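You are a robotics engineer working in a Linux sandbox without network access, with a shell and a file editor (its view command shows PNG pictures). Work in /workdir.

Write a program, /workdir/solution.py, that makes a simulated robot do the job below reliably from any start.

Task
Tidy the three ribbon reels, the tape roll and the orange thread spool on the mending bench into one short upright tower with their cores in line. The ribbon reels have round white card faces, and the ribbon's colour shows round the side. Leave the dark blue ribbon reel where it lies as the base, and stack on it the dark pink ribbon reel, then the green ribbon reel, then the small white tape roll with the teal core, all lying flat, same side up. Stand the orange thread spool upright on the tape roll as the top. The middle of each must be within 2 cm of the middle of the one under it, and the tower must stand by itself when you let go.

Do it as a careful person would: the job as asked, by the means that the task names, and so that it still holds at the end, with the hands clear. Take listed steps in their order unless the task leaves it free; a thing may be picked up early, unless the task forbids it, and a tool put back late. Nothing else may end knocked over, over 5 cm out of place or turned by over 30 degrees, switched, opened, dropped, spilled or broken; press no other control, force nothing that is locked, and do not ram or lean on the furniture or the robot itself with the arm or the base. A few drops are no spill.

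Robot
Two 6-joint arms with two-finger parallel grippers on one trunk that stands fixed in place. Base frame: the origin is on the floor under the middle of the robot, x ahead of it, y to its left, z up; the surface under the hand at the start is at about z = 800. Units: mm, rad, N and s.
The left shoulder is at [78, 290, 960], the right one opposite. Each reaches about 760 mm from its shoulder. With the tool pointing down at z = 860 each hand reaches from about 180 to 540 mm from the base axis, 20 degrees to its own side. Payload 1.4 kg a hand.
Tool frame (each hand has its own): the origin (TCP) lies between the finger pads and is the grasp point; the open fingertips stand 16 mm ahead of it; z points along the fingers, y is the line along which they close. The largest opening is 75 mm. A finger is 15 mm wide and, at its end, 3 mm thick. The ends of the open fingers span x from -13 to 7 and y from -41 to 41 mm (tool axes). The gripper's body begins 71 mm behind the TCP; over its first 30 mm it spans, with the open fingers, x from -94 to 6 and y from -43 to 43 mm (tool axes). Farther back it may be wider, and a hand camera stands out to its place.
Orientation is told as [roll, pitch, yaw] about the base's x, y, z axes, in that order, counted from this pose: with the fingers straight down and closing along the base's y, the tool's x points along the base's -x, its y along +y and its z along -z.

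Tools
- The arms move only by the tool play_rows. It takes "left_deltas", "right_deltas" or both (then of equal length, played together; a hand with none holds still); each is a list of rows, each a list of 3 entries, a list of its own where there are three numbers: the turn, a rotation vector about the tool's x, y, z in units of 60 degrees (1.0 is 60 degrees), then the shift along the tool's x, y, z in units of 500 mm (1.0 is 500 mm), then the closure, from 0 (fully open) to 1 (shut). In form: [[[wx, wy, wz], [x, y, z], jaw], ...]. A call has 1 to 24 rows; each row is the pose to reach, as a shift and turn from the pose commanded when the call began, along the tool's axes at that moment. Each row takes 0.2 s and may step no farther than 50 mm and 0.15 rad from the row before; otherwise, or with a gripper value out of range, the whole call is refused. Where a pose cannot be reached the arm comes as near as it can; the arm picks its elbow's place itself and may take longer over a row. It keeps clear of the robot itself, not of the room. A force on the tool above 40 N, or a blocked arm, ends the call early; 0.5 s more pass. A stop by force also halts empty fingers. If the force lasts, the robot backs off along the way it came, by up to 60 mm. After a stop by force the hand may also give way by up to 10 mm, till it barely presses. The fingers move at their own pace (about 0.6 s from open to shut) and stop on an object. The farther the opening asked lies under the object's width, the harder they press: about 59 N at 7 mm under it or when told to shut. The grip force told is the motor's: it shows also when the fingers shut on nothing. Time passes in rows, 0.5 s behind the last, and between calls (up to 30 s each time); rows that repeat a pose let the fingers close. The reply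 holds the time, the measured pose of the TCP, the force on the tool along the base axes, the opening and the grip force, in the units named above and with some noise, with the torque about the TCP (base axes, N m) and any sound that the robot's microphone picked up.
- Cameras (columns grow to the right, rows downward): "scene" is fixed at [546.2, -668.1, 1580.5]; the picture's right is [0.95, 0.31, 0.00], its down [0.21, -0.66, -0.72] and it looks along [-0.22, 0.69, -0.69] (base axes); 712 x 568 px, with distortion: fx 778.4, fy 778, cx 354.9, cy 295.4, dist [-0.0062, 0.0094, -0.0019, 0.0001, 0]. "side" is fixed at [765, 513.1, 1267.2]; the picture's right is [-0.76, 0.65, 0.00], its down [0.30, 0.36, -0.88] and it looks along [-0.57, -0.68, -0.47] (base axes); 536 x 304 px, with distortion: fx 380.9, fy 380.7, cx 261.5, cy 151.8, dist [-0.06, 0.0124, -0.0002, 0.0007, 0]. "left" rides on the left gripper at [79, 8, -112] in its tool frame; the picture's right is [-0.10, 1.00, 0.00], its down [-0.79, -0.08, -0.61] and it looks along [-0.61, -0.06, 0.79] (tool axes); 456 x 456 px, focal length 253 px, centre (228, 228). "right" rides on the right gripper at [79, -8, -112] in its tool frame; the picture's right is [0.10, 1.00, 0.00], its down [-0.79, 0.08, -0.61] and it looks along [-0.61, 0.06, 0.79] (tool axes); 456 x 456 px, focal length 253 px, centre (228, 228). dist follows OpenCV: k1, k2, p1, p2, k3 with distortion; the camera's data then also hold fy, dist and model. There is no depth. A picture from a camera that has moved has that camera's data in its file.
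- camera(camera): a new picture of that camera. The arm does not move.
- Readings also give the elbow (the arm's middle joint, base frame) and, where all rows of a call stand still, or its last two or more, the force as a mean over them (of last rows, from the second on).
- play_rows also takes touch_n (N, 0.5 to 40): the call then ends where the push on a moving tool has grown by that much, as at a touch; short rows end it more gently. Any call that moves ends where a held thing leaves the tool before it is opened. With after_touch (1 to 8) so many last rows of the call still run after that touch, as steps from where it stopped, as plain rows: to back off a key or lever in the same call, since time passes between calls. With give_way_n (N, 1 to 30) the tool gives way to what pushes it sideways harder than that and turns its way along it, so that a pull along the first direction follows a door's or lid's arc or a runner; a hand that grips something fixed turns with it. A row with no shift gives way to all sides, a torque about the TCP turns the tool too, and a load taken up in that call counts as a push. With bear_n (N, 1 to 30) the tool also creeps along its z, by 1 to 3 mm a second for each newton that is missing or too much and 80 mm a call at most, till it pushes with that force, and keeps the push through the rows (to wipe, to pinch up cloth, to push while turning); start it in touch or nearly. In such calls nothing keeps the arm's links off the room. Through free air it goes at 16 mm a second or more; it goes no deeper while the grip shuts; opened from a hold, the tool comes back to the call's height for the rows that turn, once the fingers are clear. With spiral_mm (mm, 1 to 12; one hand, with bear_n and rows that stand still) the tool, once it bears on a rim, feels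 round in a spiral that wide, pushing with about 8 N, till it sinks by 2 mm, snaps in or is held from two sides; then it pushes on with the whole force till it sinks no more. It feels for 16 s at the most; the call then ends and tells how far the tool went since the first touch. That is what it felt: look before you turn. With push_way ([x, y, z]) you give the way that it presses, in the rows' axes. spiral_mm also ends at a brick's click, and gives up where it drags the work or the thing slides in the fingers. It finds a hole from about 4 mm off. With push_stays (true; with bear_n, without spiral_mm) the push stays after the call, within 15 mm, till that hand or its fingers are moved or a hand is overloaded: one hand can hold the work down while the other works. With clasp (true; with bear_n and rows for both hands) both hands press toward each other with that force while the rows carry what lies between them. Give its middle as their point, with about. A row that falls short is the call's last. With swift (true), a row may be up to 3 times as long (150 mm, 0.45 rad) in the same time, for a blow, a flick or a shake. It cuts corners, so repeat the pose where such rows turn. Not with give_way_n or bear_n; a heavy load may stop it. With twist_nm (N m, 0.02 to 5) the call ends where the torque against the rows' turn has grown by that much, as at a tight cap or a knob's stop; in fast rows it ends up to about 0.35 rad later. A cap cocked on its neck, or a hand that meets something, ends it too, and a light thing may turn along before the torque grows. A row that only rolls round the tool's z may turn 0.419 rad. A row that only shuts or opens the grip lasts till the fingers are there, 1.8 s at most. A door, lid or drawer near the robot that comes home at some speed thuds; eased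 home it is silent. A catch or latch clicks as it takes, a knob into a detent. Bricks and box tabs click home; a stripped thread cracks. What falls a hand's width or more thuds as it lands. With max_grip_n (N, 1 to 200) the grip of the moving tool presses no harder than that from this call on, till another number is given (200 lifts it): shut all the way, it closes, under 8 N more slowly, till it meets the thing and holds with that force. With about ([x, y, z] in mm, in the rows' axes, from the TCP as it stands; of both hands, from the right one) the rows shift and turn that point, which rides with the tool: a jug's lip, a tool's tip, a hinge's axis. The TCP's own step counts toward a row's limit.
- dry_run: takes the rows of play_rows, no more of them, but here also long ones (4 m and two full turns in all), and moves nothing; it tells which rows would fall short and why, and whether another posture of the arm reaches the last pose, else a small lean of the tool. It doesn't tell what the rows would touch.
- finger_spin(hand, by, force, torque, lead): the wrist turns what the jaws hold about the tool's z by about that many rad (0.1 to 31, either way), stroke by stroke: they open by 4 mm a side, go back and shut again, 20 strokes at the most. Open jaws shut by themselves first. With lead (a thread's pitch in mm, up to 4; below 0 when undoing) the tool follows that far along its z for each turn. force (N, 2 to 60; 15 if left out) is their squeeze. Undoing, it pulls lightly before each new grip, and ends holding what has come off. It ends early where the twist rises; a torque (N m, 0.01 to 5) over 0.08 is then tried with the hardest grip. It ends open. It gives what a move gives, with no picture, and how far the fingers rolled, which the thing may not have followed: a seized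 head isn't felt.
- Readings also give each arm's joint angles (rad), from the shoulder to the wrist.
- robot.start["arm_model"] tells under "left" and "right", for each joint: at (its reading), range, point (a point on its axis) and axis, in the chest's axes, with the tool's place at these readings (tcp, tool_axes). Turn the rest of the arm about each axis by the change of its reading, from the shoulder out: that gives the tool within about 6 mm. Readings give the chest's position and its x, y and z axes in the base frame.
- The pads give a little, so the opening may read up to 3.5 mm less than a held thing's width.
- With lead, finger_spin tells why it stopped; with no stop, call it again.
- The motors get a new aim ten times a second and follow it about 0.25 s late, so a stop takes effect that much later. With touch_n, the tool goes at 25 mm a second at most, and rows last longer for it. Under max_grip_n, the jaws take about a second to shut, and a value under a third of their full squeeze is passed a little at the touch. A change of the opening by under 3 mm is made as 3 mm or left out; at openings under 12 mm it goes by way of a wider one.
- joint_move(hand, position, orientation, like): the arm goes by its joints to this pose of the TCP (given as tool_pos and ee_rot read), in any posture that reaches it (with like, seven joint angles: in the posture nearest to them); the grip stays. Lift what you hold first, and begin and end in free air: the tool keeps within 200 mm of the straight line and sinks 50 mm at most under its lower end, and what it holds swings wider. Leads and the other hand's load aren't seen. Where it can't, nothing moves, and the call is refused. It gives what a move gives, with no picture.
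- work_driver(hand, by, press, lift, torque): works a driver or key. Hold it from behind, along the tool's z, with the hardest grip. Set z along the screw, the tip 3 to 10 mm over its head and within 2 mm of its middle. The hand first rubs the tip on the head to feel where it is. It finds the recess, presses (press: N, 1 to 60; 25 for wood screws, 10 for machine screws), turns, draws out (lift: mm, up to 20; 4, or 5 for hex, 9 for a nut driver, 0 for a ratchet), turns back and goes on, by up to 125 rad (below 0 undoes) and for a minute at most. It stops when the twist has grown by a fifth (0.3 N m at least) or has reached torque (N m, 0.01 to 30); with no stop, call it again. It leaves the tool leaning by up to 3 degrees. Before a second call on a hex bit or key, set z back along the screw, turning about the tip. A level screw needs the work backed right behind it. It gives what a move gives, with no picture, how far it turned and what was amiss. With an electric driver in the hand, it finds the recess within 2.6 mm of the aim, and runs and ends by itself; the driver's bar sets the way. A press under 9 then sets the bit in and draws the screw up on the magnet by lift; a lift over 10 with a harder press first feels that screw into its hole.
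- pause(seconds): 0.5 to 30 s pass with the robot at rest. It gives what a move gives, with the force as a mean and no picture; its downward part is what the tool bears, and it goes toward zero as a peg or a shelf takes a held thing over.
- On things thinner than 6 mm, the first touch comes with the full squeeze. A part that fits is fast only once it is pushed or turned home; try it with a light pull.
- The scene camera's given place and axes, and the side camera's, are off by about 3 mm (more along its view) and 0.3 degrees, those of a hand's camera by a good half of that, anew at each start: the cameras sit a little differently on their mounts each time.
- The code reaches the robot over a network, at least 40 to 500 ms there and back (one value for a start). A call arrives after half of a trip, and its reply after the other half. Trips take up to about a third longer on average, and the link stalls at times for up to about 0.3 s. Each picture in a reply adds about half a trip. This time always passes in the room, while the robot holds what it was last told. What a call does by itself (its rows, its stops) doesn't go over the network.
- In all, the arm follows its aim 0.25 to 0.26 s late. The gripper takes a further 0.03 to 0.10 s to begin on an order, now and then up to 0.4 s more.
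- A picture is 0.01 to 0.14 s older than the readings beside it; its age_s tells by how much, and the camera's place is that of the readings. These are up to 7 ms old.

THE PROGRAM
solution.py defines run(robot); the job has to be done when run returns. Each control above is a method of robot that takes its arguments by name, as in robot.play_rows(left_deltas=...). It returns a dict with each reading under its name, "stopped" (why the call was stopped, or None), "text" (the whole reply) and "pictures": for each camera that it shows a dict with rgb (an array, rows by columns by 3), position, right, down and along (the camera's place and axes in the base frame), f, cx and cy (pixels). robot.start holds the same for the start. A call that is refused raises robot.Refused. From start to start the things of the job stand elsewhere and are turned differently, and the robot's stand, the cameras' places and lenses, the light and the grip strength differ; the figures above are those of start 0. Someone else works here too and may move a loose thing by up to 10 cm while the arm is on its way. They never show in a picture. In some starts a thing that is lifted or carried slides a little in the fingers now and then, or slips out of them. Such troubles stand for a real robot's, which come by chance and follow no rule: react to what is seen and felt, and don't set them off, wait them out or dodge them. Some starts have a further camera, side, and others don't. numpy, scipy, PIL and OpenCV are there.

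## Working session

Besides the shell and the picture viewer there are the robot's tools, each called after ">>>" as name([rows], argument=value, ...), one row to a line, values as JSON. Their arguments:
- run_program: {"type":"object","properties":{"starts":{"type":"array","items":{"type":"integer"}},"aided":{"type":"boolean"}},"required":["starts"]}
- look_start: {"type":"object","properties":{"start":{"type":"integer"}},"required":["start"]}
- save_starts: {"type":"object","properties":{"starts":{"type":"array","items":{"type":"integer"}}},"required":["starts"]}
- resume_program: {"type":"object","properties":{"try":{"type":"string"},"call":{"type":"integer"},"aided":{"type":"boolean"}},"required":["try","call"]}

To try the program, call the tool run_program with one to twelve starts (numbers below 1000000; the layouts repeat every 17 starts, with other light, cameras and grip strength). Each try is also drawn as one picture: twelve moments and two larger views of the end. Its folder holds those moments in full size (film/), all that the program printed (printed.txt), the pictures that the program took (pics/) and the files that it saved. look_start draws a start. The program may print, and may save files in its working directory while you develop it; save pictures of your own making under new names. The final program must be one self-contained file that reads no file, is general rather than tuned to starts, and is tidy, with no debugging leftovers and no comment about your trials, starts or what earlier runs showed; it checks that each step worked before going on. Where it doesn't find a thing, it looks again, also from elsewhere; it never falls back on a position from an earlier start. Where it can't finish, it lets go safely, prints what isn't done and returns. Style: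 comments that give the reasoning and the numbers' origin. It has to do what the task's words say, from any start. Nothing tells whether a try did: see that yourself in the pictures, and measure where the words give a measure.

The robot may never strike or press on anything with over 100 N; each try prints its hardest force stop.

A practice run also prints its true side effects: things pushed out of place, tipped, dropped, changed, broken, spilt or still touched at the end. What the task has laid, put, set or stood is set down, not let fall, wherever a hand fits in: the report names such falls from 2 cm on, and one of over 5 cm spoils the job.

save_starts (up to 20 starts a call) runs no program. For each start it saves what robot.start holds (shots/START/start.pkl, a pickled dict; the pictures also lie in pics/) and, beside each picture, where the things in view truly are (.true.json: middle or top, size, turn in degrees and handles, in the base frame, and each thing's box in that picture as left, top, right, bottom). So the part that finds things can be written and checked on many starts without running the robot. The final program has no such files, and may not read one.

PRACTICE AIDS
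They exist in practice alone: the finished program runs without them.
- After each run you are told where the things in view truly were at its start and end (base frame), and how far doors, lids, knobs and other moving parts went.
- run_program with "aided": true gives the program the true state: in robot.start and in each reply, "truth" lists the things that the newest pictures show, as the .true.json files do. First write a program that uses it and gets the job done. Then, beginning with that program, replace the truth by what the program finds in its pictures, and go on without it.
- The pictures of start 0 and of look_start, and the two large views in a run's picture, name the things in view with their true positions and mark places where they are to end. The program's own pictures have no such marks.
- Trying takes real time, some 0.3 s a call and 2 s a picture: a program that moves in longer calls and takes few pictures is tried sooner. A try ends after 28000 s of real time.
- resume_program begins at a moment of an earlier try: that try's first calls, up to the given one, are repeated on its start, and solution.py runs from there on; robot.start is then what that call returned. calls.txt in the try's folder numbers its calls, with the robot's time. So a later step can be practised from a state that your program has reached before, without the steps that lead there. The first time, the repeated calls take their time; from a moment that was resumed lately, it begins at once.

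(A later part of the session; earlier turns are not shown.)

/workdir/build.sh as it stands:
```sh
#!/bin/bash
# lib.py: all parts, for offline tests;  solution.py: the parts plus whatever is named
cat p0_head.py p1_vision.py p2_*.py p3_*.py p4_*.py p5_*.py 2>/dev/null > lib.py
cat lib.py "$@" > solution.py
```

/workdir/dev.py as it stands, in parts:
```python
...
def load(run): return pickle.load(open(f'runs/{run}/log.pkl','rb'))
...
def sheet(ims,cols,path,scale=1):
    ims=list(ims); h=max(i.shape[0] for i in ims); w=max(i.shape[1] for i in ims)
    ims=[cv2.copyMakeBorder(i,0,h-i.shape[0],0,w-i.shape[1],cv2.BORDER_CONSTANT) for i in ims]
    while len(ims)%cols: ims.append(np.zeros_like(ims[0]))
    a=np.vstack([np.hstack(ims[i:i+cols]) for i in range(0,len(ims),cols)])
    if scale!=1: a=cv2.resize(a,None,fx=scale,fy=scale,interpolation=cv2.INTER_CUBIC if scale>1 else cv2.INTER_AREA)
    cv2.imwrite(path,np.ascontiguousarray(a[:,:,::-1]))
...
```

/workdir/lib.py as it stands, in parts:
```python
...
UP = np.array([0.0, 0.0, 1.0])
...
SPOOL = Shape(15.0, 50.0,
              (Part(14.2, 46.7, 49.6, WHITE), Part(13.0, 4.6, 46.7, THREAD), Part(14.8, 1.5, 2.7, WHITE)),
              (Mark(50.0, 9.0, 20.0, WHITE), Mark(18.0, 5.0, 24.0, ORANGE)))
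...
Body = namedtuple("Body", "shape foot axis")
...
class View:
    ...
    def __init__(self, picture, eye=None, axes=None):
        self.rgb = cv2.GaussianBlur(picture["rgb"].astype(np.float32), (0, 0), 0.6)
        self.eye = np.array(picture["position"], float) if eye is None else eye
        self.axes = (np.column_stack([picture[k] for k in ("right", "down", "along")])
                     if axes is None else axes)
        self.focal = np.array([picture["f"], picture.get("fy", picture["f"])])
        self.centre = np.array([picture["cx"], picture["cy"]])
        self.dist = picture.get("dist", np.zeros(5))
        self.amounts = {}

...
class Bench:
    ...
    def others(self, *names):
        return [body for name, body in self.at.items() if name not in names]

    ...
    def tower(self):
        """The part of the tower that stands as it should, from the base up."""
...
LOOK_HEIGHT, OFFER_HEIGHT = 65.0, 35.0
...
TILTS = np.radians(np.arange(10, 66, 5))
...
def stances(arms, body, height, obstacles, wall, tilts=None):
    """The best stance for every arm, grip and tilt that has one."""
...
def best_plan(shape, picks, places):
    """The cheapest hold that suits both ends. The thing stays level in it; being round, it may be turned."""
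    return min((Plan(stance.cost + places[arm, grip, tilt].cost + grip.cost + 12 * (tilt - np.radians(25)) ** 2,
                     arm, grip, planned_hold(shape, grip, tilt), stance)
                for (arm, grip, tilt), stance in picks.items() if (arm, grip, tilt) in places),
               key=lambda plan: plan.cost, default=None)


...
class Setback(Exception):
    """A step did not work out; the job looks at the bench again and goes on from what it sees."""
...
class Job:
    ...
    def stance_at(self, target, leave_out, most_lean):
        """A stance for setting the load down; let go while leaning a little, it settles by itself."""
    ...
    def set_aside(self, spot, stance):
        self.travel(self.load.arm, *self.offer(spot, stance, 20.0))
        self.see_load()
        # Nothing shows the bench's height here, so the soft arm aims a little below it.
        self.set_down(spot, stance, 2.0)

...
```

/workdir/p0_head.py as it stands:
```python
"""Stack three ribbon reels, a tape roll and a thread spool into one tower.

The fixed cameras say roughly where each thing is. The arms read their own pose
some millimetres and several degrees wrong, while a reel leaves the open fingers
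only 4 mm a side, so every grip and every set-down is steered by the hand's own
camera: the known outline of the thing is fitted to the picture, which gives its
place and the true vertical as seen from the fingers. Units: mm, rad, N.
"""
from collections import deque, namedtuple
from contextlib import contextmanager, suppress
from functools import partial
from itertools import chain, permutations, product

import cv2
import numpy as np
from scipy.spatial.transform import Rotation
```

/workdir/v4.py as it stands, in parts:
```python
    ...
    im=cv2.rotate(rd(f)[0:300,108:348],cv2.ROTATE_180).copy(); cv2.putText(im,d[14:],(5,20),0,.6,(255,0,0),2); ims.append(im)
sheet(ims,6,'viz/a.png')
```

```bash
cd /workdir && sed -n 89,140p runs/019_start11/printed.txt | cut -c1-150; ls runs/019_start11/pics | grep png | tr '\n' ' ' | cut -c500-1500
```

```text
survey {'spool': [662, 12, 800], 'blue ': [541, -18, 800], 'pink ': [538, -20, 824], 'green': [537, -19, 848], 'tape ': [538, -20, 872]} []
PLAN tape roll left cost 0.4 tilt 35.0 grip 11.0 spot [479.  50. 800.]
  see green reel off [-3.8 11.7  6.2] lean [-1.6 -2.4  0. ] sup 86 66
  measure tape roll [ 0.9 -0.7  0.3] sup 100 45
  see green reel off [1.5 1.9 0.5] lean [ 0.  0. -0.] sup 93 71
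   miss [-2.1 -1.5 -0.1]
  see green reel off [ 0.3 -0.   0.2] lean [ 0.  0. -0.] sup 93 64
   miss [-2.1 -0.3 -0.9]
  see green reel off [ 0.6 -0.5 -0. ] lean [ 0.  0. -0.] sup 95 63
   miss [-1.   0.3 -1.6]
  held off [-2.9  1.9  0.1] lean [-0.  -0.1  0. ] sup 97 97 56 w 40.7
  held off [-0.  0.  0.] lean [-0.1 -0.1  0. ] sup 97 97 58 w 40.7
  held off [0. 0. 0.] lean [ 0.1  0.2 -0. ] sup 92 92 47 w 40.7
   down [-0.2  0.3  2.8]
   down [-0.2  0.3  2.8]
survey {'spool': [662, 12, 800], 'blue ': [541, -18, 800], 'pink ': [538, -20, 824], 'green': [537, -19, 848], 'tape ': [538, -20, 872]} []
PLAN tape roll left cost 0.4 tilt 35.0 grip 11.0 spot [479.  50. 800.]
  see green reel off [0.5 7.2 2. ] lean [-0.2  0.7  0. ] sup 91 67
  measure tape roll [ 1.  -0.3 -0.8] sup 100 39
  see green reel off [ 3.1  1.  -2.1] lean [-0.  -0.1  0. ] sup 93 70
   miss [-1.4 -1.2  1.9]
  see green reel off [ 0.6 -0.3  0.2] lean [ 0.  -0.1  0. ] sup 96 70
   miss [ 2.9 -0.   3.4]
  see green reel off [-0.7  0.3  0.7] lean [ 0.  0. -0.] sup 91 63
   miss [ 1.8  0.8 -2.3]
  see green reel off [-0.3  0.6 -0. ] lean [ 0.  0. -0.] sup 90 61
   miss [-0.5  0.8 -2.2]
  see green reel off [ 0.2 -0.4  0.2] lean [ 0.   0.1 -0. ] sup 88 59
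   miss [-2.5  1.  -0.9]
  held off [-1.7  1.2  0.3] lean [-0.5 -0.5  0. ] sup 93 93 56 w 40.7
  held off [-0. -0.  0.] lean [-0.3  0.   0. ] sup 97 97 58 w 40.7
  held off [-0. -0.  0.] lean [ 0.1  0.1 -0. ] sup 93 93 70 w 40.7
   down [ 0.3 -1.6  0.8]
   down [ 0.3 -1.6  0.8]
survey {'spool': [662, 12, 800], 'blue ': [541, -18, 800], 'pink ': [538, -20, 824], 'green': [537, -19, 848], 'tape ': [479, 48, 800]} []
PLAN spool left cost 51.4 tilt 65.0 grip 11.0 spot [569. 100. 800.]
  see spool off [ 4.3  5.7 -7.2] lean [-1.9  0.5  0. ] sup 94 51
  see spool off [1.3 2.5 0.1] lean [ 0.  0. -0.] sup 96 82
   miss [-0.5 -2.5 -0.1]
  see spool off [-0.1  0.1  0.8] lean [ 0.1  0.  -0. ] sup 94 80
   miss [ 1.  -0.8  0.4]
  see spool off [ 1.9 -0.3 -1.1] lean [ 0.  0. -0.] sup 91 77
   miss [ 0.4 -0.9  7.9]
  see spool off [-1.4  0.2 -0.1] lean [ 0.1 -0.   0. ] sup 90 78
   miss [ 1.3 -0.6 -2.1]
  held off [0.4 0.  0.5] lean [-0.5 -0.7  0. ] sup 93 93 81 w 29.0
  held off [ 0. -0.  0.] lean [-1.8 -4.6  0. ] sup 93 93 80 w 29.0
  held off [-0. -0.  0.] lean [-1.6 -3.6  0. ] sup 92 92 79 w 29.0
   down [0.2 2.1 1.2]
   down [0.2 2.1 1.2]
survey {'blue ': [541, -18, 800], 'pink ': [538, -20, 824], 'green': [537, -19, 848], 'tape ': [479, 48, 800], 'spool': [570, 102, 800]} []
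PLAN tape roll left cost 0.4 tilt 35.0 grip 11.0 spot None
089_left.png 091_left.png 094_left.png 097_left.png 098_scene.png 100_left.png 102_left.png 105_left.png 107_left.png 109_left.png 112_left.png 114_left.png 116_left.png 118_left.png 126_scene.png 130_left.png 132_left.png 134_left.png 136_left.png 140_left.png 142_left.png 144_left.png 148_scene.png 150_left.png 152_left.png 154_left.png 157_left.png 159_left.png 161_left.png 164_left.png 167_left.png 169_left.png 172_scene.png 174_left.png 175_scene.png 177_left.png 179_left.png 181_left.png 183_left.png 187_left.png 188_scene.png 190_left.png 192_left.png 195_scene.png 196_side.png 198_left.png 200_left.png 202_left.png 206_left.png 208_left.png 210_left.png 212_left.png 214_left.png 218_left.png 219_scene.png 221_left.png 223_left.png 225_left.png 228_left.png 231_left.png 233_left.png 235_left.png 237_left.png 240_left.png 245_scene.png 
```

```bash
cd /workdir && python3 - <<'EOF'
from dev import *
import glob
ims=[]
for n in ('136_left','144_left','148_scene','157_left','159_left','161_left','164_left','167_left','169_left','172_scene','174_left','175_scene'):
    f=f'runs/019_start11/pics/{n}.png'
    im=cv2.imread(f)[:,:,::-1].copy(); im=cv2.resize(im,(456,456)) if 'scene' in n else im; cv2.putText(im,n,(5,440),0,.8,(255,0,0),2); ims.append(im)
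    print(n,json.load(open(f[:-3]+'json'))['position'])
sheet(ims,4,'viz/a.png',.7)
EOF
```

```text
136_left [438.2, 75.6, 936.3]
144_left [440.0, 74.3, 936.4]
148_scene [753.5, 568.4, 1323.7]
157_left [438.9, 76.3, 931.4]
159_left [436.8, 77.9, 931.8]
161_left [435.7, 78.7, 934.5]
164_left [428.9, 84.2, 958.0]
167_left [366.4, 145.9, 882.1]
169_left [372.3, 140.0, 860.5]
172_scene [753.5, 568.4, 1323.7]
174_left [496.7, 44.5, 889.1]
175_scene [753.5, 568.4, 1323.7]
```

View /workdir/viz/a.png

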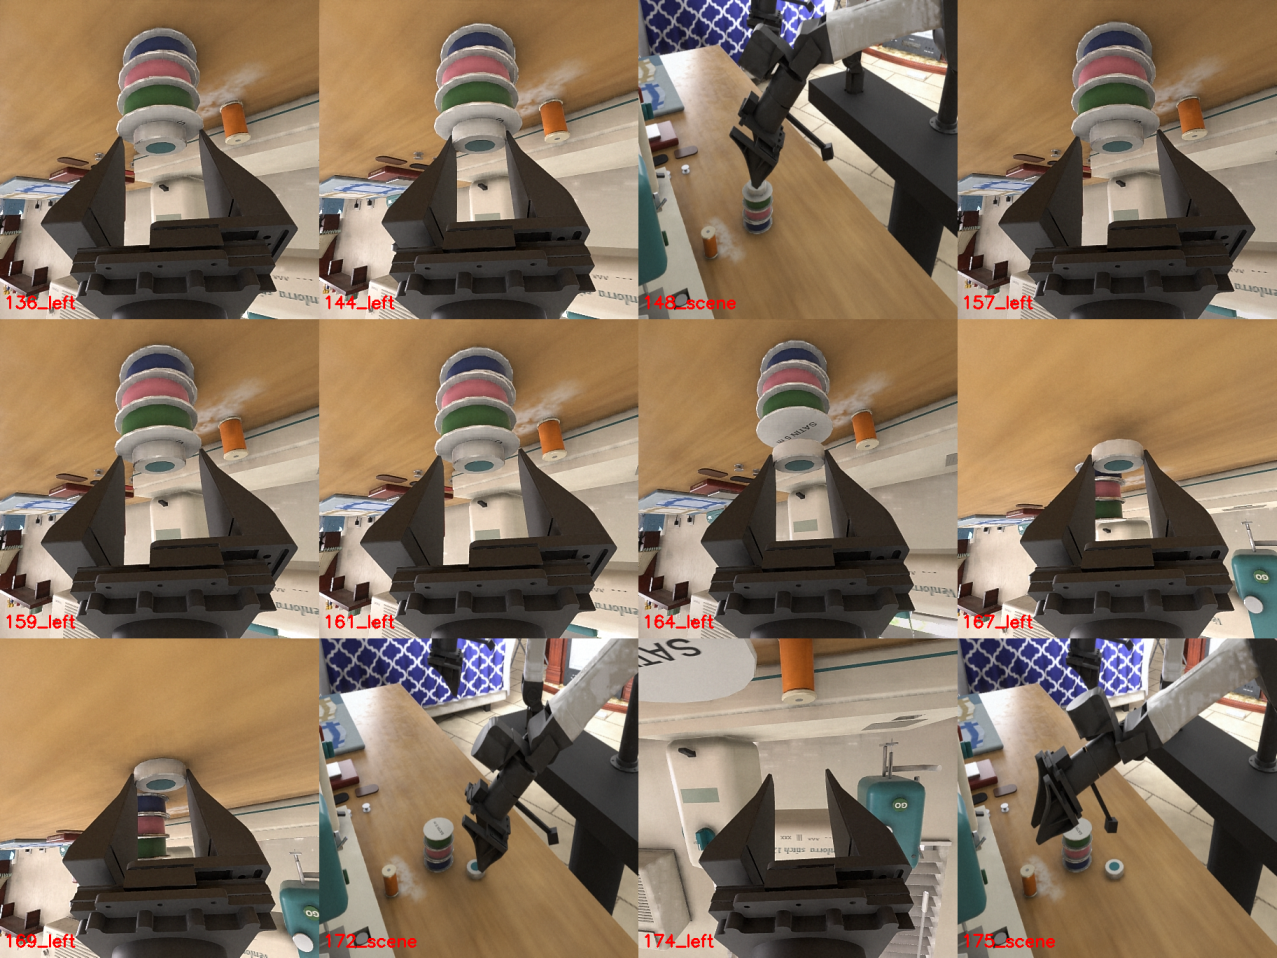

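```bash
cd /workdir && cat > far.py <<'EOF'


_fetch = Job.fetch
def fetch(self):
    global next_move, plan_move
    b = self.bench
    if len(b.tower()) < 4 or hasattr(self, "displaced"):
        return _fetch(self)
    self.displaced = True
    picks = stances(self.arms, b.at["spool"], LOOK_HEIGHT, b.others("spool"), b.wall)
    for dx, y in ((26, -30), (26, -45), (26, -60), (32, -60), (40, -60)):
        spot = Body(SPOOL, np.array([b.wall - dx, y, 800.]), UP)
        plan = best_plan(SPOOL, picks, stances(self.arms, spot, 35, b.others("spool"), b.wall))
        if plan:
            break
    keep = next_move, plan_move
    next_move, plan_move = (lambda *a: ("spool", False)), (lambda *a: (plan, spot))
    try:
        _fetch(self)
    finally:
        next_move, plan_move = keep
    stance = self.stance_at(spot, (), 4) or stances(self.arms, spot, 35, b.others("spool"), b.wall)[plan.arm, plan.grip, TILTS[np.argmin(abs(TILTS - np.arccos(-plan.hold.axis[2])))]]
    self.set_aside(spot, stance)
    del b.at["spool"]
    raise Setback("PRACTICE: displaced")
Job.fetch = fetch
EOF
./build.sh far.py
```

```text
(no output)
```

>>> run_program(starts=[777001,18,33,30])

```text
start 777001: the program ran to its end; ended at 258 s after 138 calls; force stops 0; side effects: none; picture: runs/020_start777001/film.png
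truly, at the start (base frame, mm): ribbon reel middle [610.0, -123.0, 812.0], turned 64.0 degrees; ribbon reel middle [498.0, 5.0, 812.0], turned 34.0 degrees; ribbon reel middle [441.0, 153.0, 812.0], turned -41.0 degrees; surgical tape roll middle [631.0, 140.0, 806.0], turned -166.0 degrees; thread spool middle [701.0, -109.0, 825.0], turned -154.0 degrees
truly, at the end (base frame, mm): ribbon reel middle [496.0, 5.0, 836.0], turned 78.0 degrees; ribbon reel middle [498.0, 5.0, 812.0], turned 34.0 degrees; ribbon reel middle [498.0, 4.0, 860.0], turned -53.0 degrees; surgical tape roll middle [499.0, 3.0, 878.0], turned 175.0 degrees; thread spool middle [500.0, 5.0, 910.0], turned -126.0 degrees; leather tag middle [680.0, -390.0, 802.0], turned 87.0 degrees
truly, parts that move: mending chest top right drawer slides from 0 (shut) to 384 (open) mm: 0 at the start, 0 to 0 on the way, 0 at the end; sewing machine power switch turns from 0 (shut) to 36 (open) degrees: -0 at the start, -0 to -0 on the way, -0 at the end; sewing speed dial turns from 0 (shut) to 120 (open) degrees: 60 at the start, 60 to 60 on the way, 60 at the end; sewing machine handwheel turns from 0 (shut) to 360 (open) degrees: 0 at the start, 0 to 0 on the way, 0 at the end; sewing start button slides from 0 (shut) to 3 (open) mm: -0 at the start, -0 to -0 on the way, -0 at the end; presser foot slides from 0 (shut) to 26 (open) mm: 0.1 at the start, 0.1 to 0.1 on the way, 0.1 at the end; bobbin winder lever turns from 0 (shut) to 36 (open) degrees: -0 at the start, -0 to -0 on the way, -0 at the end; bobbin winder turns from 0 (shut) to 360 (open) degrees: 0 at the start, 0 to 0 on the way, 0 at the end
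ld off [ 0. -0.  0.] lean [-0.3 -0.4  0. ] sup 88 88 49 w 41.4
  see green reel off [-1.6  1.1 -0.9] lean [ 0.4  0.6 -0. ] sup 94 66
  held off [0. 0. 0.] lean [-0.2 -0.2  0. ] sup 90 90 43 w 41.4
  see green reel off [-0.4 -0.4 -0.3] lean [-0.  0.  0.] sup 98 64
   miss [-0.4 -1.  -0.5]
  held off [0. 0. 0.] lean [-0.1 -0.1  0. ] sup 89 89 41 w 41.4
   down [-0.2  1.1  1.1]
   down [-0.2  1.1  1.1]
  measure tape roll [3.5 0.5 0.5] sup 100 47
survey {'spool': [703, -119, 800], 'blue ': [498, -5, 800], 'pink ': [496, -5, 824], 'green': [499, -6, 848], 'tape ': [503, -5, 872]} []
PLAN spool right cost 38.2 tilt 60.0 grip 11.0 spot [721. -30. 800.]
  see spool off [-4.5  4.3 -0. ] lean [ 1.3 -0.3  0. ] sup 93 76
  see spool off [ 1.5  0.6 -0.8] lean [-0. -0.  0.] sup 89 76
   miss [-0.9  1.   1.5]
  see spool off [-0.1 -3.3  0.5] lean [ 0. -0.  0.] sup 84 73
   miss [ 0.2  1.5 -1.1]
  held off [-2.8 -1.1 -2.5] lean [ 0.2  0.1 -0. ] sup 69 89 77 w 29.0
  held off [-0.  0. -0.] lean [ 0. -0.  0.] sup 87 87 74 w 29.0
  held off [-0.  0.  0.] lean [-0.2  0.5  0. ] sup 88 88 75 w 29.0
   down [1.3 2.2 2.9]
   down [1.3 2.2 2.9]
Setback: PRACTICE: displaced
survey {'blue ': [498, -5, 800], 'pink ': [496, -5, 824], 'green': [499, -6, 848], 'tape ': [503, -5, 872], 'spool': [722, -30, 800]} []
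PLAN spool right cost 34.3 tilt 60.0 grip 8.0 spot None
  see spool off [-3.6  8.9  1.1] lean [-0.5 -0.2  0. ] sup 96 82
  see spool off [1.3 0.7 0. ] lean [ 0.  0. -0.] sup 93 78
   miss [-2.4 -0.5 -1.8]
  see spool off [ 2.3 -3.7 -0.7] lean [ 0.  0. -0.] sup 93 79
   miss [-0.1  3.4  0.6]
  see spool off [0.3 0.1 1.3] lean [ 0.  0. -0.] sup 79 68
   miss [-1.9  0.1 -6.4]
  see spool off [-0.6 -0.3 -0.7] lean [-0.  0.  0.] sup 93 79
   miss [ 0.2 -0.2  0.5]
  held off [-0.8 -0.4 -0.7] lean [ 0.6 -1.3  0. ] sup 89 89 76 w 29.4
  held off [ 0. -0. -0.] lean [ 0.2 -0.4  0. ] sup 86 86 73 w 29.4
  see green reel off [ 0.2 10.2 -2.2] lean [ 0.1  0.3 -0. ] sup 95 81
  measure tape roll [-3.5 -2.7  1. ] sup 100 51
  held off [ 0. -0. -0.] lean [ 0.4 -0.6  0. ] sup 84 84 71 w 29.4
  see green reel off [ 1.1 -1.1  0.8] lean [-0.   0.1  0. ] sup 100 86
   miss [-1.5  0.9 -2.6]
  held off [ 0. -0. -0.] lean [-0.   0.2  0. ] sup 90 90 62 w 29.4
   down [-0.7  0.9 -0.3]
   down [-0.7  0.9 -0.3]
  measure spool [-1.8 -0.7  1. ] sup 93 62
survey {'blue ': [498, -5, 800], 'pink ': [496, -5, 824], 'green': [499, -6, 848], 'tape ': [499, -7, 872], 'spool': [497, -8, 885]} []
The tower stands.

start 18: the program ran to its end; ended at 352 s after 139 calls; force stops 0; side effects: none; picture: runs/020_start18/film.png
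truly, at the start (base frame, mm): ribbon reel middle [417.0, -60.0, 812.0], turned -178.0 degrees; ribbon reel middle [526.0, -7.0, 812.0], turned -34.0 degrees; ribbon reel middle [430.0, 237.0, 812.0], turned 155.0 degrees; surgical tape roll middle [550.0, 154.0, 806.0], turned -13.0 degrees; thread spool middle [692.0, -112.0, 825.0], turned -136.0 degrees
truly, at the end (base frame, mm): ribbon reel middle [526.0, -8.0, 836.0], turned 179.0 degrees; ribbon reel middle [526.0, -7.0, 812.0], turned -34.0 degrees; ribbon reel middle [524.0, -8.0, 860.0], turned 135.0 degrees; surgical tape roll middle [523.0, -6.0, 878.0], turned -29.0 degrees; tailor chalk middle [643.0, 429.0, 803.0], turned 110.0 degrees
truly, parts that move: sewing machine power switch turns from 0 (shut) to 36 (open) degrees: -0 at the start, -0 to -0 on the way, -0 at the end; sewing speed dial turns from 0 (shut) to 120 (open) degrees: 60 at the start, 60 to 60 on the way, 60 at the end; sewing start button slides from 0 (shut) to 3 (open) mm: -0 at the start, -0 to -0 on the way, -0 at the end; presser foot slides from 0 (shut) to 26 (open) mm: 0.1 at the start, 0.1 to 0.1 on the way, 0.1 at the end; mending chest top right drawer slides from 0 (shut) to 384 (open) mm: 0 at the start, 0 to 0 on the way, 0 at the end; bobbin winder lever turns from 0 (shut) to 36 (open) degrees: -0 at the start, -0 to -0 on the way, -0 at the end; eyelet press plunger slides from 0 (shut) to 29 (open) mm: -0 at the start, -0 to -0 on the way, -0 at the end; bobbin winder turns from 0 (shut) to 360 (open) degrees: 0 at the start, 0 to 0 on the way, 0 at the end
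ey {'spool': [691, -108, 800], 'tape ': [549, 156, 800], 'blue ': [526, -4, 800], 'pink ': [527, -6, 824], 'green': [526, -4, 848]} []
PLAN tape roll left cost 0.1 tilt 30.0 grip 11.0 spot None
  see tape roll off [ 3.6  2.3 -1.7] lean [-0.9 -0.5  0. ] sup 100 75
  see tape roll off [-0.6 -0.7 -1. ] lean [ 0.  0. -0.] sup 99 74
   miss [0.6 0.9 1.9]
  see tape roll off [-1.4 -1.9  0.3] lean [ 0.  0. -0.] sup 97 73
   miss [ 2.2  1.9 -0.1]
  held off [-2.9  1.  -1.4] lean [-0.4  0.1  0. ] sup 95 95 71 w 40.7
  held off [-0.  0. -0.] lean [ 0.1  0.1 -0. ] sup 91 91 52 w 40.7
  see green reel off [ -3.1 -11.4   1.3] lean [ 0.8  0.4 -0. ] sup 100 74
  held off [0. 0. 0.] lean [ 0.3  0.1 -0. ] sup 94 94 47 w 40.7
  see green reel off [-0.5 -0.9  1. ] lean [-0.   0.1  0. ] sup 100 68
   miss [ 2.   1.6 -0.7]
  held off [ 0. -0.  0.] lean [-0.2 -0.   0. ] sup 98 98 39 w 40.7
   down [-2.2  0.4  0.4]
   down [-2.2  0.4  0.4]
  measure tape roll [1.3 0.4 1.4] sup 100 44
survey {'spool': [691, -108, 800], 'blue ': [526, -4, 800], 'pink ': [527, -6, 824], 'green': [526, -4, 848], 'tape ': [525, -2, 872]} []
PLAN spool right cost 65.0 tilt 65.0 grip 11.0 spot [755. -60. 800.]
  see spool off [-0.8  0.6 -2.9] lean [-1.3 -0.6  0. ] sup 94 64
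  see spool off [ 2.5 -2.3 -0.9] lean [ 0.  0. -0.] sup 98 83
   miss [-1.5  4.6  1.2]
  see spool off [ 0.2 -0.1  0.1] lean [-0.  0.  0.] sup 94 80
   miss [-0.7 -1.5  2.3]
  see spool off [-0.6  2.   0.2] lean [-0.  0.  0.] sup 98 83
   miss [-0.5 -1.5  2.6]
  see spool off [-0.2  1.2 -0.2] lean [-0.  0.  0.] sup 94 80
   miss [-0.6 -1.3  2.6]
  see spool off [ 1.6  1.5 -0.3] lean [-0. -0.  0.] sup 88 78
   miss [-2.6 -0.5  1.9]
  see spool off [-0.9 -0.2  0. ] lean [ 0. -0.  0.] sup 88 78
   miss [-0.1  0.3 -2.7]
  see spool off [ 0.5 -0.5  1.3] lean [ 0.  0. -0.] sup 92 82
   miss [ 0.   0.5 -2.1]
  held off [ 0.2 -0.3 -0.4] lean [-0.1 -0.3  0. ] sup 94 94 84 w 29.0
  held off [-0.  0. -0.] lean [ 0.1  0.1 -0. ] sup 91 91 79 w 29.0
  held off [-0.  0.  0.] lean [-0.2  0.2  0. ] sup 85 85 74 w 29.0
   down [0.3 0.9 3.1]
   down [0.3 0.9 3.1]
Setback: PRACTICE: displaced
  hidden ['spool']
  lookout 380.0 -120.0 ['spool']
  lookout 260.0 130.0 ['spool']
  lookout 260.0 -130.0 ['spool']
  lookout 480.0 200.0 ['spool']
  lookout 480.0 -200.0 ['spool']
  lookout 380.0 120.0 ['spool']
survey {'blue ': [526, -4, 800], 'pink ': [527, -6, 824], 'green': [526, -4, 848], 'tape ': [525, -2, 872]} ['spool']
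Not done: spool not in the tower.

start 33: the program ran to its end; ended at 246 s after 134 calls; force stops 0; side effects: none; picture: runs/020_start33/film.png
truly, at the start (base frame, mm): ribbon reel middle [610.0, -123.0, 812.0], turned 64.0 degrees; ribbon reel middle [498.0, 5.0, 812.0], turned 34.0 degrees; ribbon reel middle [441.0, 153.0, 812.0], turned -41.0 degrees; surgical tape roll middle [631.0, 140.0, 806.0], turned -166.0 degrees; thread spool middle [701.0, -109.0, 825.0], turned -154.0 degrees
truly, at the end (base frame, mm): ribbon reel middle [497.0, 6.0, 836.0], turned 80.0 degrees; ribbon reel middle [498.0, 5.0, 812.0], turned 34.0 degrees; ribbon reel middle [499.0, 4.0, 860.0], turned -54.0 degrees; surgical tape roll middle [499.0, 2.0, 878.0], turned 176.0 degrees; thread spool middle [504.0, 7.0, 910.0], turned -138.0 degrees; leather tag middle [680.0, -390.0, 802.0], turned 87.0 degrees
truly, parts that move: mending chest top right drawer slides from 0 (shut) to 384 (open) mm: 0 at the start, 0 to 0 on the way, 0 at the end; sewing machine power switch turns from 0 (shut) to 36 (open) degrees: -0 at the start, -0 to -0 on the way, -0 at the end; sewing speed dial turns from 0 (shut) to 120 (open) degrees: 60 at the start, 60 to 60 on the way, 60 at the end; sewing machine handwheel turns from 0 (shut) to 360 (open) degrees: 0 at the start, 0 to 0 on the way, 0 at the end; bobbin winder lever turns from 0 (shut) to 36 (open) degrees: -0 at the start, -0 to -0 on the way, -0 at the end; eyelet press plunger slides from 0 (shut) to 29 (open) mm: -0 at the start, -0 to -0 on the way, -0 at the end; sewing start button slides from 0 (shut) to 3 (open) mm: -0 at the start, -0 to -0 on the way, -0 at the end; presser foot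 slides from 0 (shut) to 26 (open) mm: 0.1 at the start, 0.1 to 0.1 on the way, 0.1 at the end
ee tape roll off [ 0.3 -0.2 -0.2] lean [ 0.   0.1 -0. ] sup 95 71
   miss [-2.2 -0.7 -1.1]
  held off [-2.   0.5 -4.5] lean [-0.1 -0.1  0. ] sup 35 93 70 w 41.0
  held off [-0.  0. -0.] lean [-0.2 -0.5  0. ] sup 83 83 49 w 41.0
  see green reel off [-6.2 -4.8 -1.4] lean [-0.   0.1  0. ] sup 95 80
  held off [-0.  0. -0.] lean [-0.  -0.3  0. ] sup 94 94 46 w 41.0
  see green reel off [-0.1 -0.  -0.8] lean [ 0.1  0.1 -0. ] sup 100 71
   miss [-1.6 -0.8 -2.3]
  held off [ 0.  0. -0.] lean [ 0.2  0.  -0. ] sup 91 91 42 w 41.0
   down [-0.3  1.4  1.9]
   down [-0.3  1.4  1.9]
  measure tape roll [ 0.5 -1.9  1.4] sup 100 48
survey {'spool': [714, -103, 800], 'blue ': [509, 10, 800], 'pink ': [509, 10, 824], 'green': [510, 9, 848], 'tape ': [511, 9, 872]} []
PLAN spool right cost 37.0 tilt 60.0 grip 11.0 spot [736.1 -30.  800. ]
  see spool off [-10.6  -4.3   0.7] lean [ 1.4 -0.3  0. ] sup 90 65
  see spool off [ 1.7  0.6 -1. ] lean [ 0.  0. -0.] sup 96 82
   miss [-2.6  0.1  0.8]
  see spool off [ 0.8 -1.1 -0.1] lean [-0. -0.  0.] sup 89 77
   miss [0.2 0.6 1.4]
  held off [-4.3 -1.1 -3.4] lean [-0.1  0.3  0. ] sup 66 92 80 w 28.8
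  held off [-0. -0. -0.] lean [-0.2  0.   0. ] sup 93 93 78 w 28.8
  held off [ 0. -0. -0.] lean [ 0.2  0.1 -0. ] sup 91 91 77 w 28.8
   down [-0.5 -1.1  3.6]
   down [-0.5 -1.1  3.6]
Setback: PRACTICE: displaced
survey {'blue ': [509, 10, 800], 'pink ': [509, 10, 824], 'green': [510, 9, 848], 'tape ': [511, 9, 872], 'spool': [736, -29, 800]} []
PLAN spool right cost 31.8 tilt 60.0 grip 8.0 spot None
  see spool off [-9.2  0.2  1.8] lean [-0.6  0.   0. ] sup 93 78
  see spool off [ 3.  -2.  -0.8] lean [ 0. -0.  0.] sup 88 74
   miss [-2.8  0.5 -3.3]
  see spool off [ 0.6 -1.5  0.2] lean [ 0.  0. -0.] sup 88 75
   miss [0.6 2.1 2.4]
  held off [-0.5 -0.   1.1] lean [ 1. -2.  0.] sup 92 92 78 w 29.2
  held off [ 0. -0.  0.] lean [ 0.3 -0.3  0. ] sup 94 94 80 w 29.2
  see green reel off [-4.2  2.8 -2.2] lean [ 0.1  0.6 -0. ] sup 91 78
  measure tape roll [0.3 0.3 0.4] sup 100 50
  held off [ 0. -0.  0.] lean [ 0.4 -0.7  0. ] sup 91 91 77 w 29.2
  see green reel off [ 1.3 -0.6  1. ] lean [-0.1 -0.1  0. ] sup 97 85
   miss [-2.2  0.1 -3.6]
  held off [ 0. -0.  0.] lean [-0.   0.2  0. ] sup 88 88 63 w 29.2
   down [1.4 1.7 1.4]
   down [1.4 1.7 1.4]
  measure spool [-1.4 -1.   1.2] sup 93 62
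survey {'blue ': [509, 10, 800], 'pink ': [509, 10, 824], 'green': [510, 9, 848], 'tape ': [512, 9, 872], 'spool': [511, 10, 885]} []
The tower stands.

start 30: the program ran to its end; ended at 410 s after 209 calls; force stops 0; side effects: none; picture: runs/020_start30/film.png
truly, at the start (base frame, mm): ribbon reel middle [537.0, -41.0, 812.0], turned -145.0 degrees; ribbon reel middle [641.0, 12.0, 812.0], turned -73.0 degrees; ribbon reel middle [438.0, 113.0, 812.0], turned 175.0 degrees; surgical tape roll middle [629.0, 94.0, 806.0], turned 173.0 degrees; thread spool middle [668.0, -109.0, 825.0], turned 162.0 degrees; sewing speed dial middle [722.0, -145.0, 1010.0], turned to 60.0 degrees (shut 0.0, open 120.0); empty bobbin middle [650.0, -260.0, 806.0], turned 90.0 degrees; sewing machine power switch middle [721.0, -145.0, 882.0], turned to -0.0 degrees (shut 0.0, open 36.0); leather tag middle [630.0, -340.0, 802.0], turned 87.0 degrees
truly, at the end (base frame, mm): ribbon reel middle [640.0, 13.0, 836.0], turned -156.0 degrees; ribbon reel middle [641.0, 12.0, 812.0], turned -73.0 degrees; ribbon reel middle [639.0, 12.0, 860.0], turned 141.0 degrees; surgical tape roll middle [641.0, 13.0, 878.0], turned -173.0 degrees; thread spool middle [641.0, 14.0, 910.0], turned -149.0 degrees; leather tag middle [630.0, -340.0, 802.0], turned 87.0 degrees; cloth patch middle [656.0, 303.0, 801.0], its own corners [[720.0, 234.0, 801.0], [723.0, 362.0, 802.0], [596.0, 370.0, 803.0], [593.0, 242.0, 802.0]], 100% lying open; notions chest top left drawer middle [520.0, -528.0, 634.0], slid to 0.0 (shut 0.0, open 384.0); empty bobbin middle [650.0, -260.0, 806.0], turned 90.0 degrees; eyelet press plunger middle [730.0, -440.0, 984.0], slid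 to -0.0 (shut 0.0, open 29.0)
truly, parts that move: sewing speed dial turns from 0 (shut) to 120 (open) degrees: 60 at the start, 60 to 60 on the way, 60 at the end; sewing machine power switch turns from 0 (shut) to 36 (open) degrees: -0 at the start, -0 to -0 on the way, -0 at the end; mending chest top right drawer slides from 0 (shut) to 384 (open) mm: 0 at the start, 0 to 0 on the way, 0 at the end; sewing start button slides from 0 (shut) to 3 (open) mm: -0 at the start, -0 to -0 on the way, -0 at the end; sewing machine handwheel turns from 0 (shut) to 360 (open) degrees: 0 at the start, 0 to 0 on the way, 0 at the end; bobbin winder lever turns from 0 (shut) to 36 (open) degrees: -0 at the start, -0 to -0 on the way, -0 at the end; presser foot slides from 0 (shut) to 26 (open) mm: 0.1 at the start, 0.1 to 0.1 on the way, 0.1 at the end; bobbin winder turns from 0 (shut) to 360 (open) degrees: 0 at the start, 0 to 0 on the way, 0 at the end
 [-0.5  1.9  0.8] lean [-0.4  0.   0. ] sup 98 100
  held off [ 0. -0.  0.] lean [ 0.1  0.  -0. ] sup 94 94 114 w 65.8
  see pink reel off [0.4 0.5 0.1] lean [ 0.  0. -0.] sup 95 69
   miss [-0.4 -0.2 -1.1]
  held off [ 0. -0.  0.] lean [-0.2  0.1  0. ] sup 94 94 103 w 65.8
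   down [0.5 0.1 0. ]
   down [0.5 0.1 0. ]
  measure green reel [-2.5  2.   1. ] sup 87 91
survey {'blue ': [643, 9, 800], 'pink ': [642, 10, 824], 'tape ': [576, 101, 800], 'spool': [674, -143, 800], 'green': [640, 12, 848]} []
PLAN tape roll right cost 7.8 tilt 50.0 grip 11.0 spot None
  see tape roll off [-2.8  1.4  0.3] lean [ 0.5 -0.   0. ] sup 100 75
  see tape roll off [-0.5  0.1  0.6] lean [-0.   0.1  0. ] sup 99 74
   miss [-0.6  0.3 -2. ]
  see tape roll off [ 1.4  1.2 -0.6] lean [ 0.  0. -0.] sup 80 60
   miss [-0.8  0.6  1. ]
  held off [-2.6 -2.2 -1. ] lean [ 0.3 -0.1  0. ] sup 40 92 69 w 40.6
  held off [-0. -0. -0.] lean [ 0.2 -0.   0. ] sup 81 81 61 w 40.6
  see green reel off [ 0.7 -1.2 -0.8] lean [-0.2  0.3  0. ] sup 97 99
  held off [-0. -0. -0.] lean [ 0.1 -0.2  0. ] sup 81 81 52 w 40.6
  see green reel off [0.7 0.5 0. ] lean [-0.1 -0.   0. ] sup 92 84
   miss [-2.1 -0.5 -0.4]
  held off [-0.  0. -0.] lean [ 0.  -0.1  0. ] sup 94 94 51 w 40.6
   down [0.1 0.9 1.7]
   down [0.1 0.9 1.7]
  measure tape roll [ 2.2 -0.   2.2] sup 74 39
survey {'blue ': [643, 9, 800], 'pink ': [642, 10, 824], 'spool': [674, -143, 800], 'green': [640, 12, 848], 'tape ': [642, 13, 872]} []
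PLAN spool right cost 17.7 tilt 55.0 grip 8.0 spot None
  see spool off [-3.1  3.2  1.5] lean [-0.3 -0.1  0. ] sup 96 82
  see spool off [-0.9  2.7 -0.9] lean [-0.1  0.   0. ] sup 95 81
   miss [ 2.5 -1.1  4.5]
  see spool off [ 1.8 -1.5 -0.4] lean [-0. -0.  0.] sup 90 78
   miss [-2.5  0.3 -0.6]
  held off [-2.5 -0.3 -1.6] lean [-0.1 -0.1  0. ] sup 89 89 77 w 28.1
  held off [ 0. -0.  0.] lean [ 0.2 -0.1  0. ] sup 87 87 76 w 28.1
  see green reel off [-1.6  1.2  0.3] lean [-0.   0.2  0. ] sup 95 80
  measure tape roll [1.1 0.1 0.3] sup 74 37
  held off [-0.  0. -0.] lean [-0.1  0.1  0. ] sup 92 92 80 w 28.1
  see green reel off [-0.3  0.9  0.5] lean [-0.  0.  0.] sup 94 81
   miss [ 1.  -0.4  1.1]
  held off [0. 0. 0.] lean [ 0.  -0.2  0. ] sup 89 89 62 w 28.1
   down [-1.   0.7 -0.6]
   down [-1.   0.7 -0.6]
  measure spool [-2.  -2.9  1.4] sup 100 67
survey {'blue ': [643, 9, 800], 'pink ': [642, 10, 824], 'green': [640, 12, 848], 'tape ': [643, 13, 872], 'spool': [640, 10, 885]} []
The tower stands.
```

```bash
cd /workdir && ls runs/020_start18/pics | grep png | tail -14 | tr '\n' ' '; python3 - <<'EOF'
from dev import *
import glob
ims=[]
fs=sorted(glob.glob('runs/020_start18/pics/*.png'))[-12:]
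for f in fs:
    im=cv2.imread(f)[:,:,::-1].copy(); im=cv2.resize(im,(456,456)) if im.shape[1]!=456 else im; cv2.putText(im,f.split('/')[-1],(5,440),0,.8,(255,0,0),2); ims.append(im)
    print(f,json.load(open(f[:-3]+'json'))['position'])
sheet(ims,4,'viz/a.png',.8)
EOF
grep -n -E "PLAN|Setback|hidden|lookout" runs/020_start30/printed.txt | cut -c1-160
```

```text
111_right.png 114_right.png 117_right.png 119_right.png 128_scene.png 129_side.png 130_scene.png 131_side.png 134_right.png 140_left.png 145_right.png 150_left.png 155_right.png 161_left.png runs/020_start18/pics/117_right.png [619.5, -123.9, 845.5]
runs/020_start18/pics/119_right.png [625.8, -120.9, 821.6]
runs/020_start18/pics/128_scene.png [1064.2, 59.0, 1499.6]
runs/020_start18/pics/129_side.png [18.4, 710.9, 1259.5]
runs/020_start18/pics/130_scene.png [1064.2, 59.0, 1499.6]
runs/020_start18/pics/131_side.png [18.4, 710.9, 1259.5]
runs/020_start18/pics/134_right.png [284.3, -134.5, 1045.0]
runs/020_start18/pics/140_left.png [149.9, 122.1, 1048.1]
runs/020_start18/pics/145_right.png [165.3, -143.6, 1043.1]
runs/020_start18/pics/150_left.png [372.1, 191.5, 1051.2]
runs/020_start18/pics/155_right.png [385.9, -216.2, 1045.4]
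runs/020_start18/pics/161_left.png [271.4, 111.2, 1051.7]
2:PLAN pink reel right cost 6.1 tilt 50.0 grip 2.0 spot None
23:PLAN green reel right cost 6.0 tilt 50.0 grip 2.0 spot None
40:PLAN tape roll left cost 7.9 tilt 45.0 grip 11.0 spot None
58:Setback: the tape roll is not where it was put
60:PLAN spool right cost 24.2 tilt 55.0 grip 8.0 spot [669. -60. 800.]
71:Setback: PRACTICE: displaced
73:PLAN tape roll right cost 7.8 tilt 50.0 grip 11.0 spot [575. 100. 800.]
86:PLAN green reel right cost 5.9 tilt 50.0 grip 2.0 spot [530.   0. 800.]
98:PLAN spool right cost 18.9 tilt 50.0 grip 8.0 spot [ 575. -100.  800.]
100:Setback: the spool is not where it was
102:PLAN green reel right cost 6.0 tilt 50.0 grip 2.0 spot None
119:PLAN tape roll right cost 7.8 tilt 50.0 grip 11.0 spot None
136:PLAN spool right cost 17.7 tilt 55.0 grip 8.0 spot None
```

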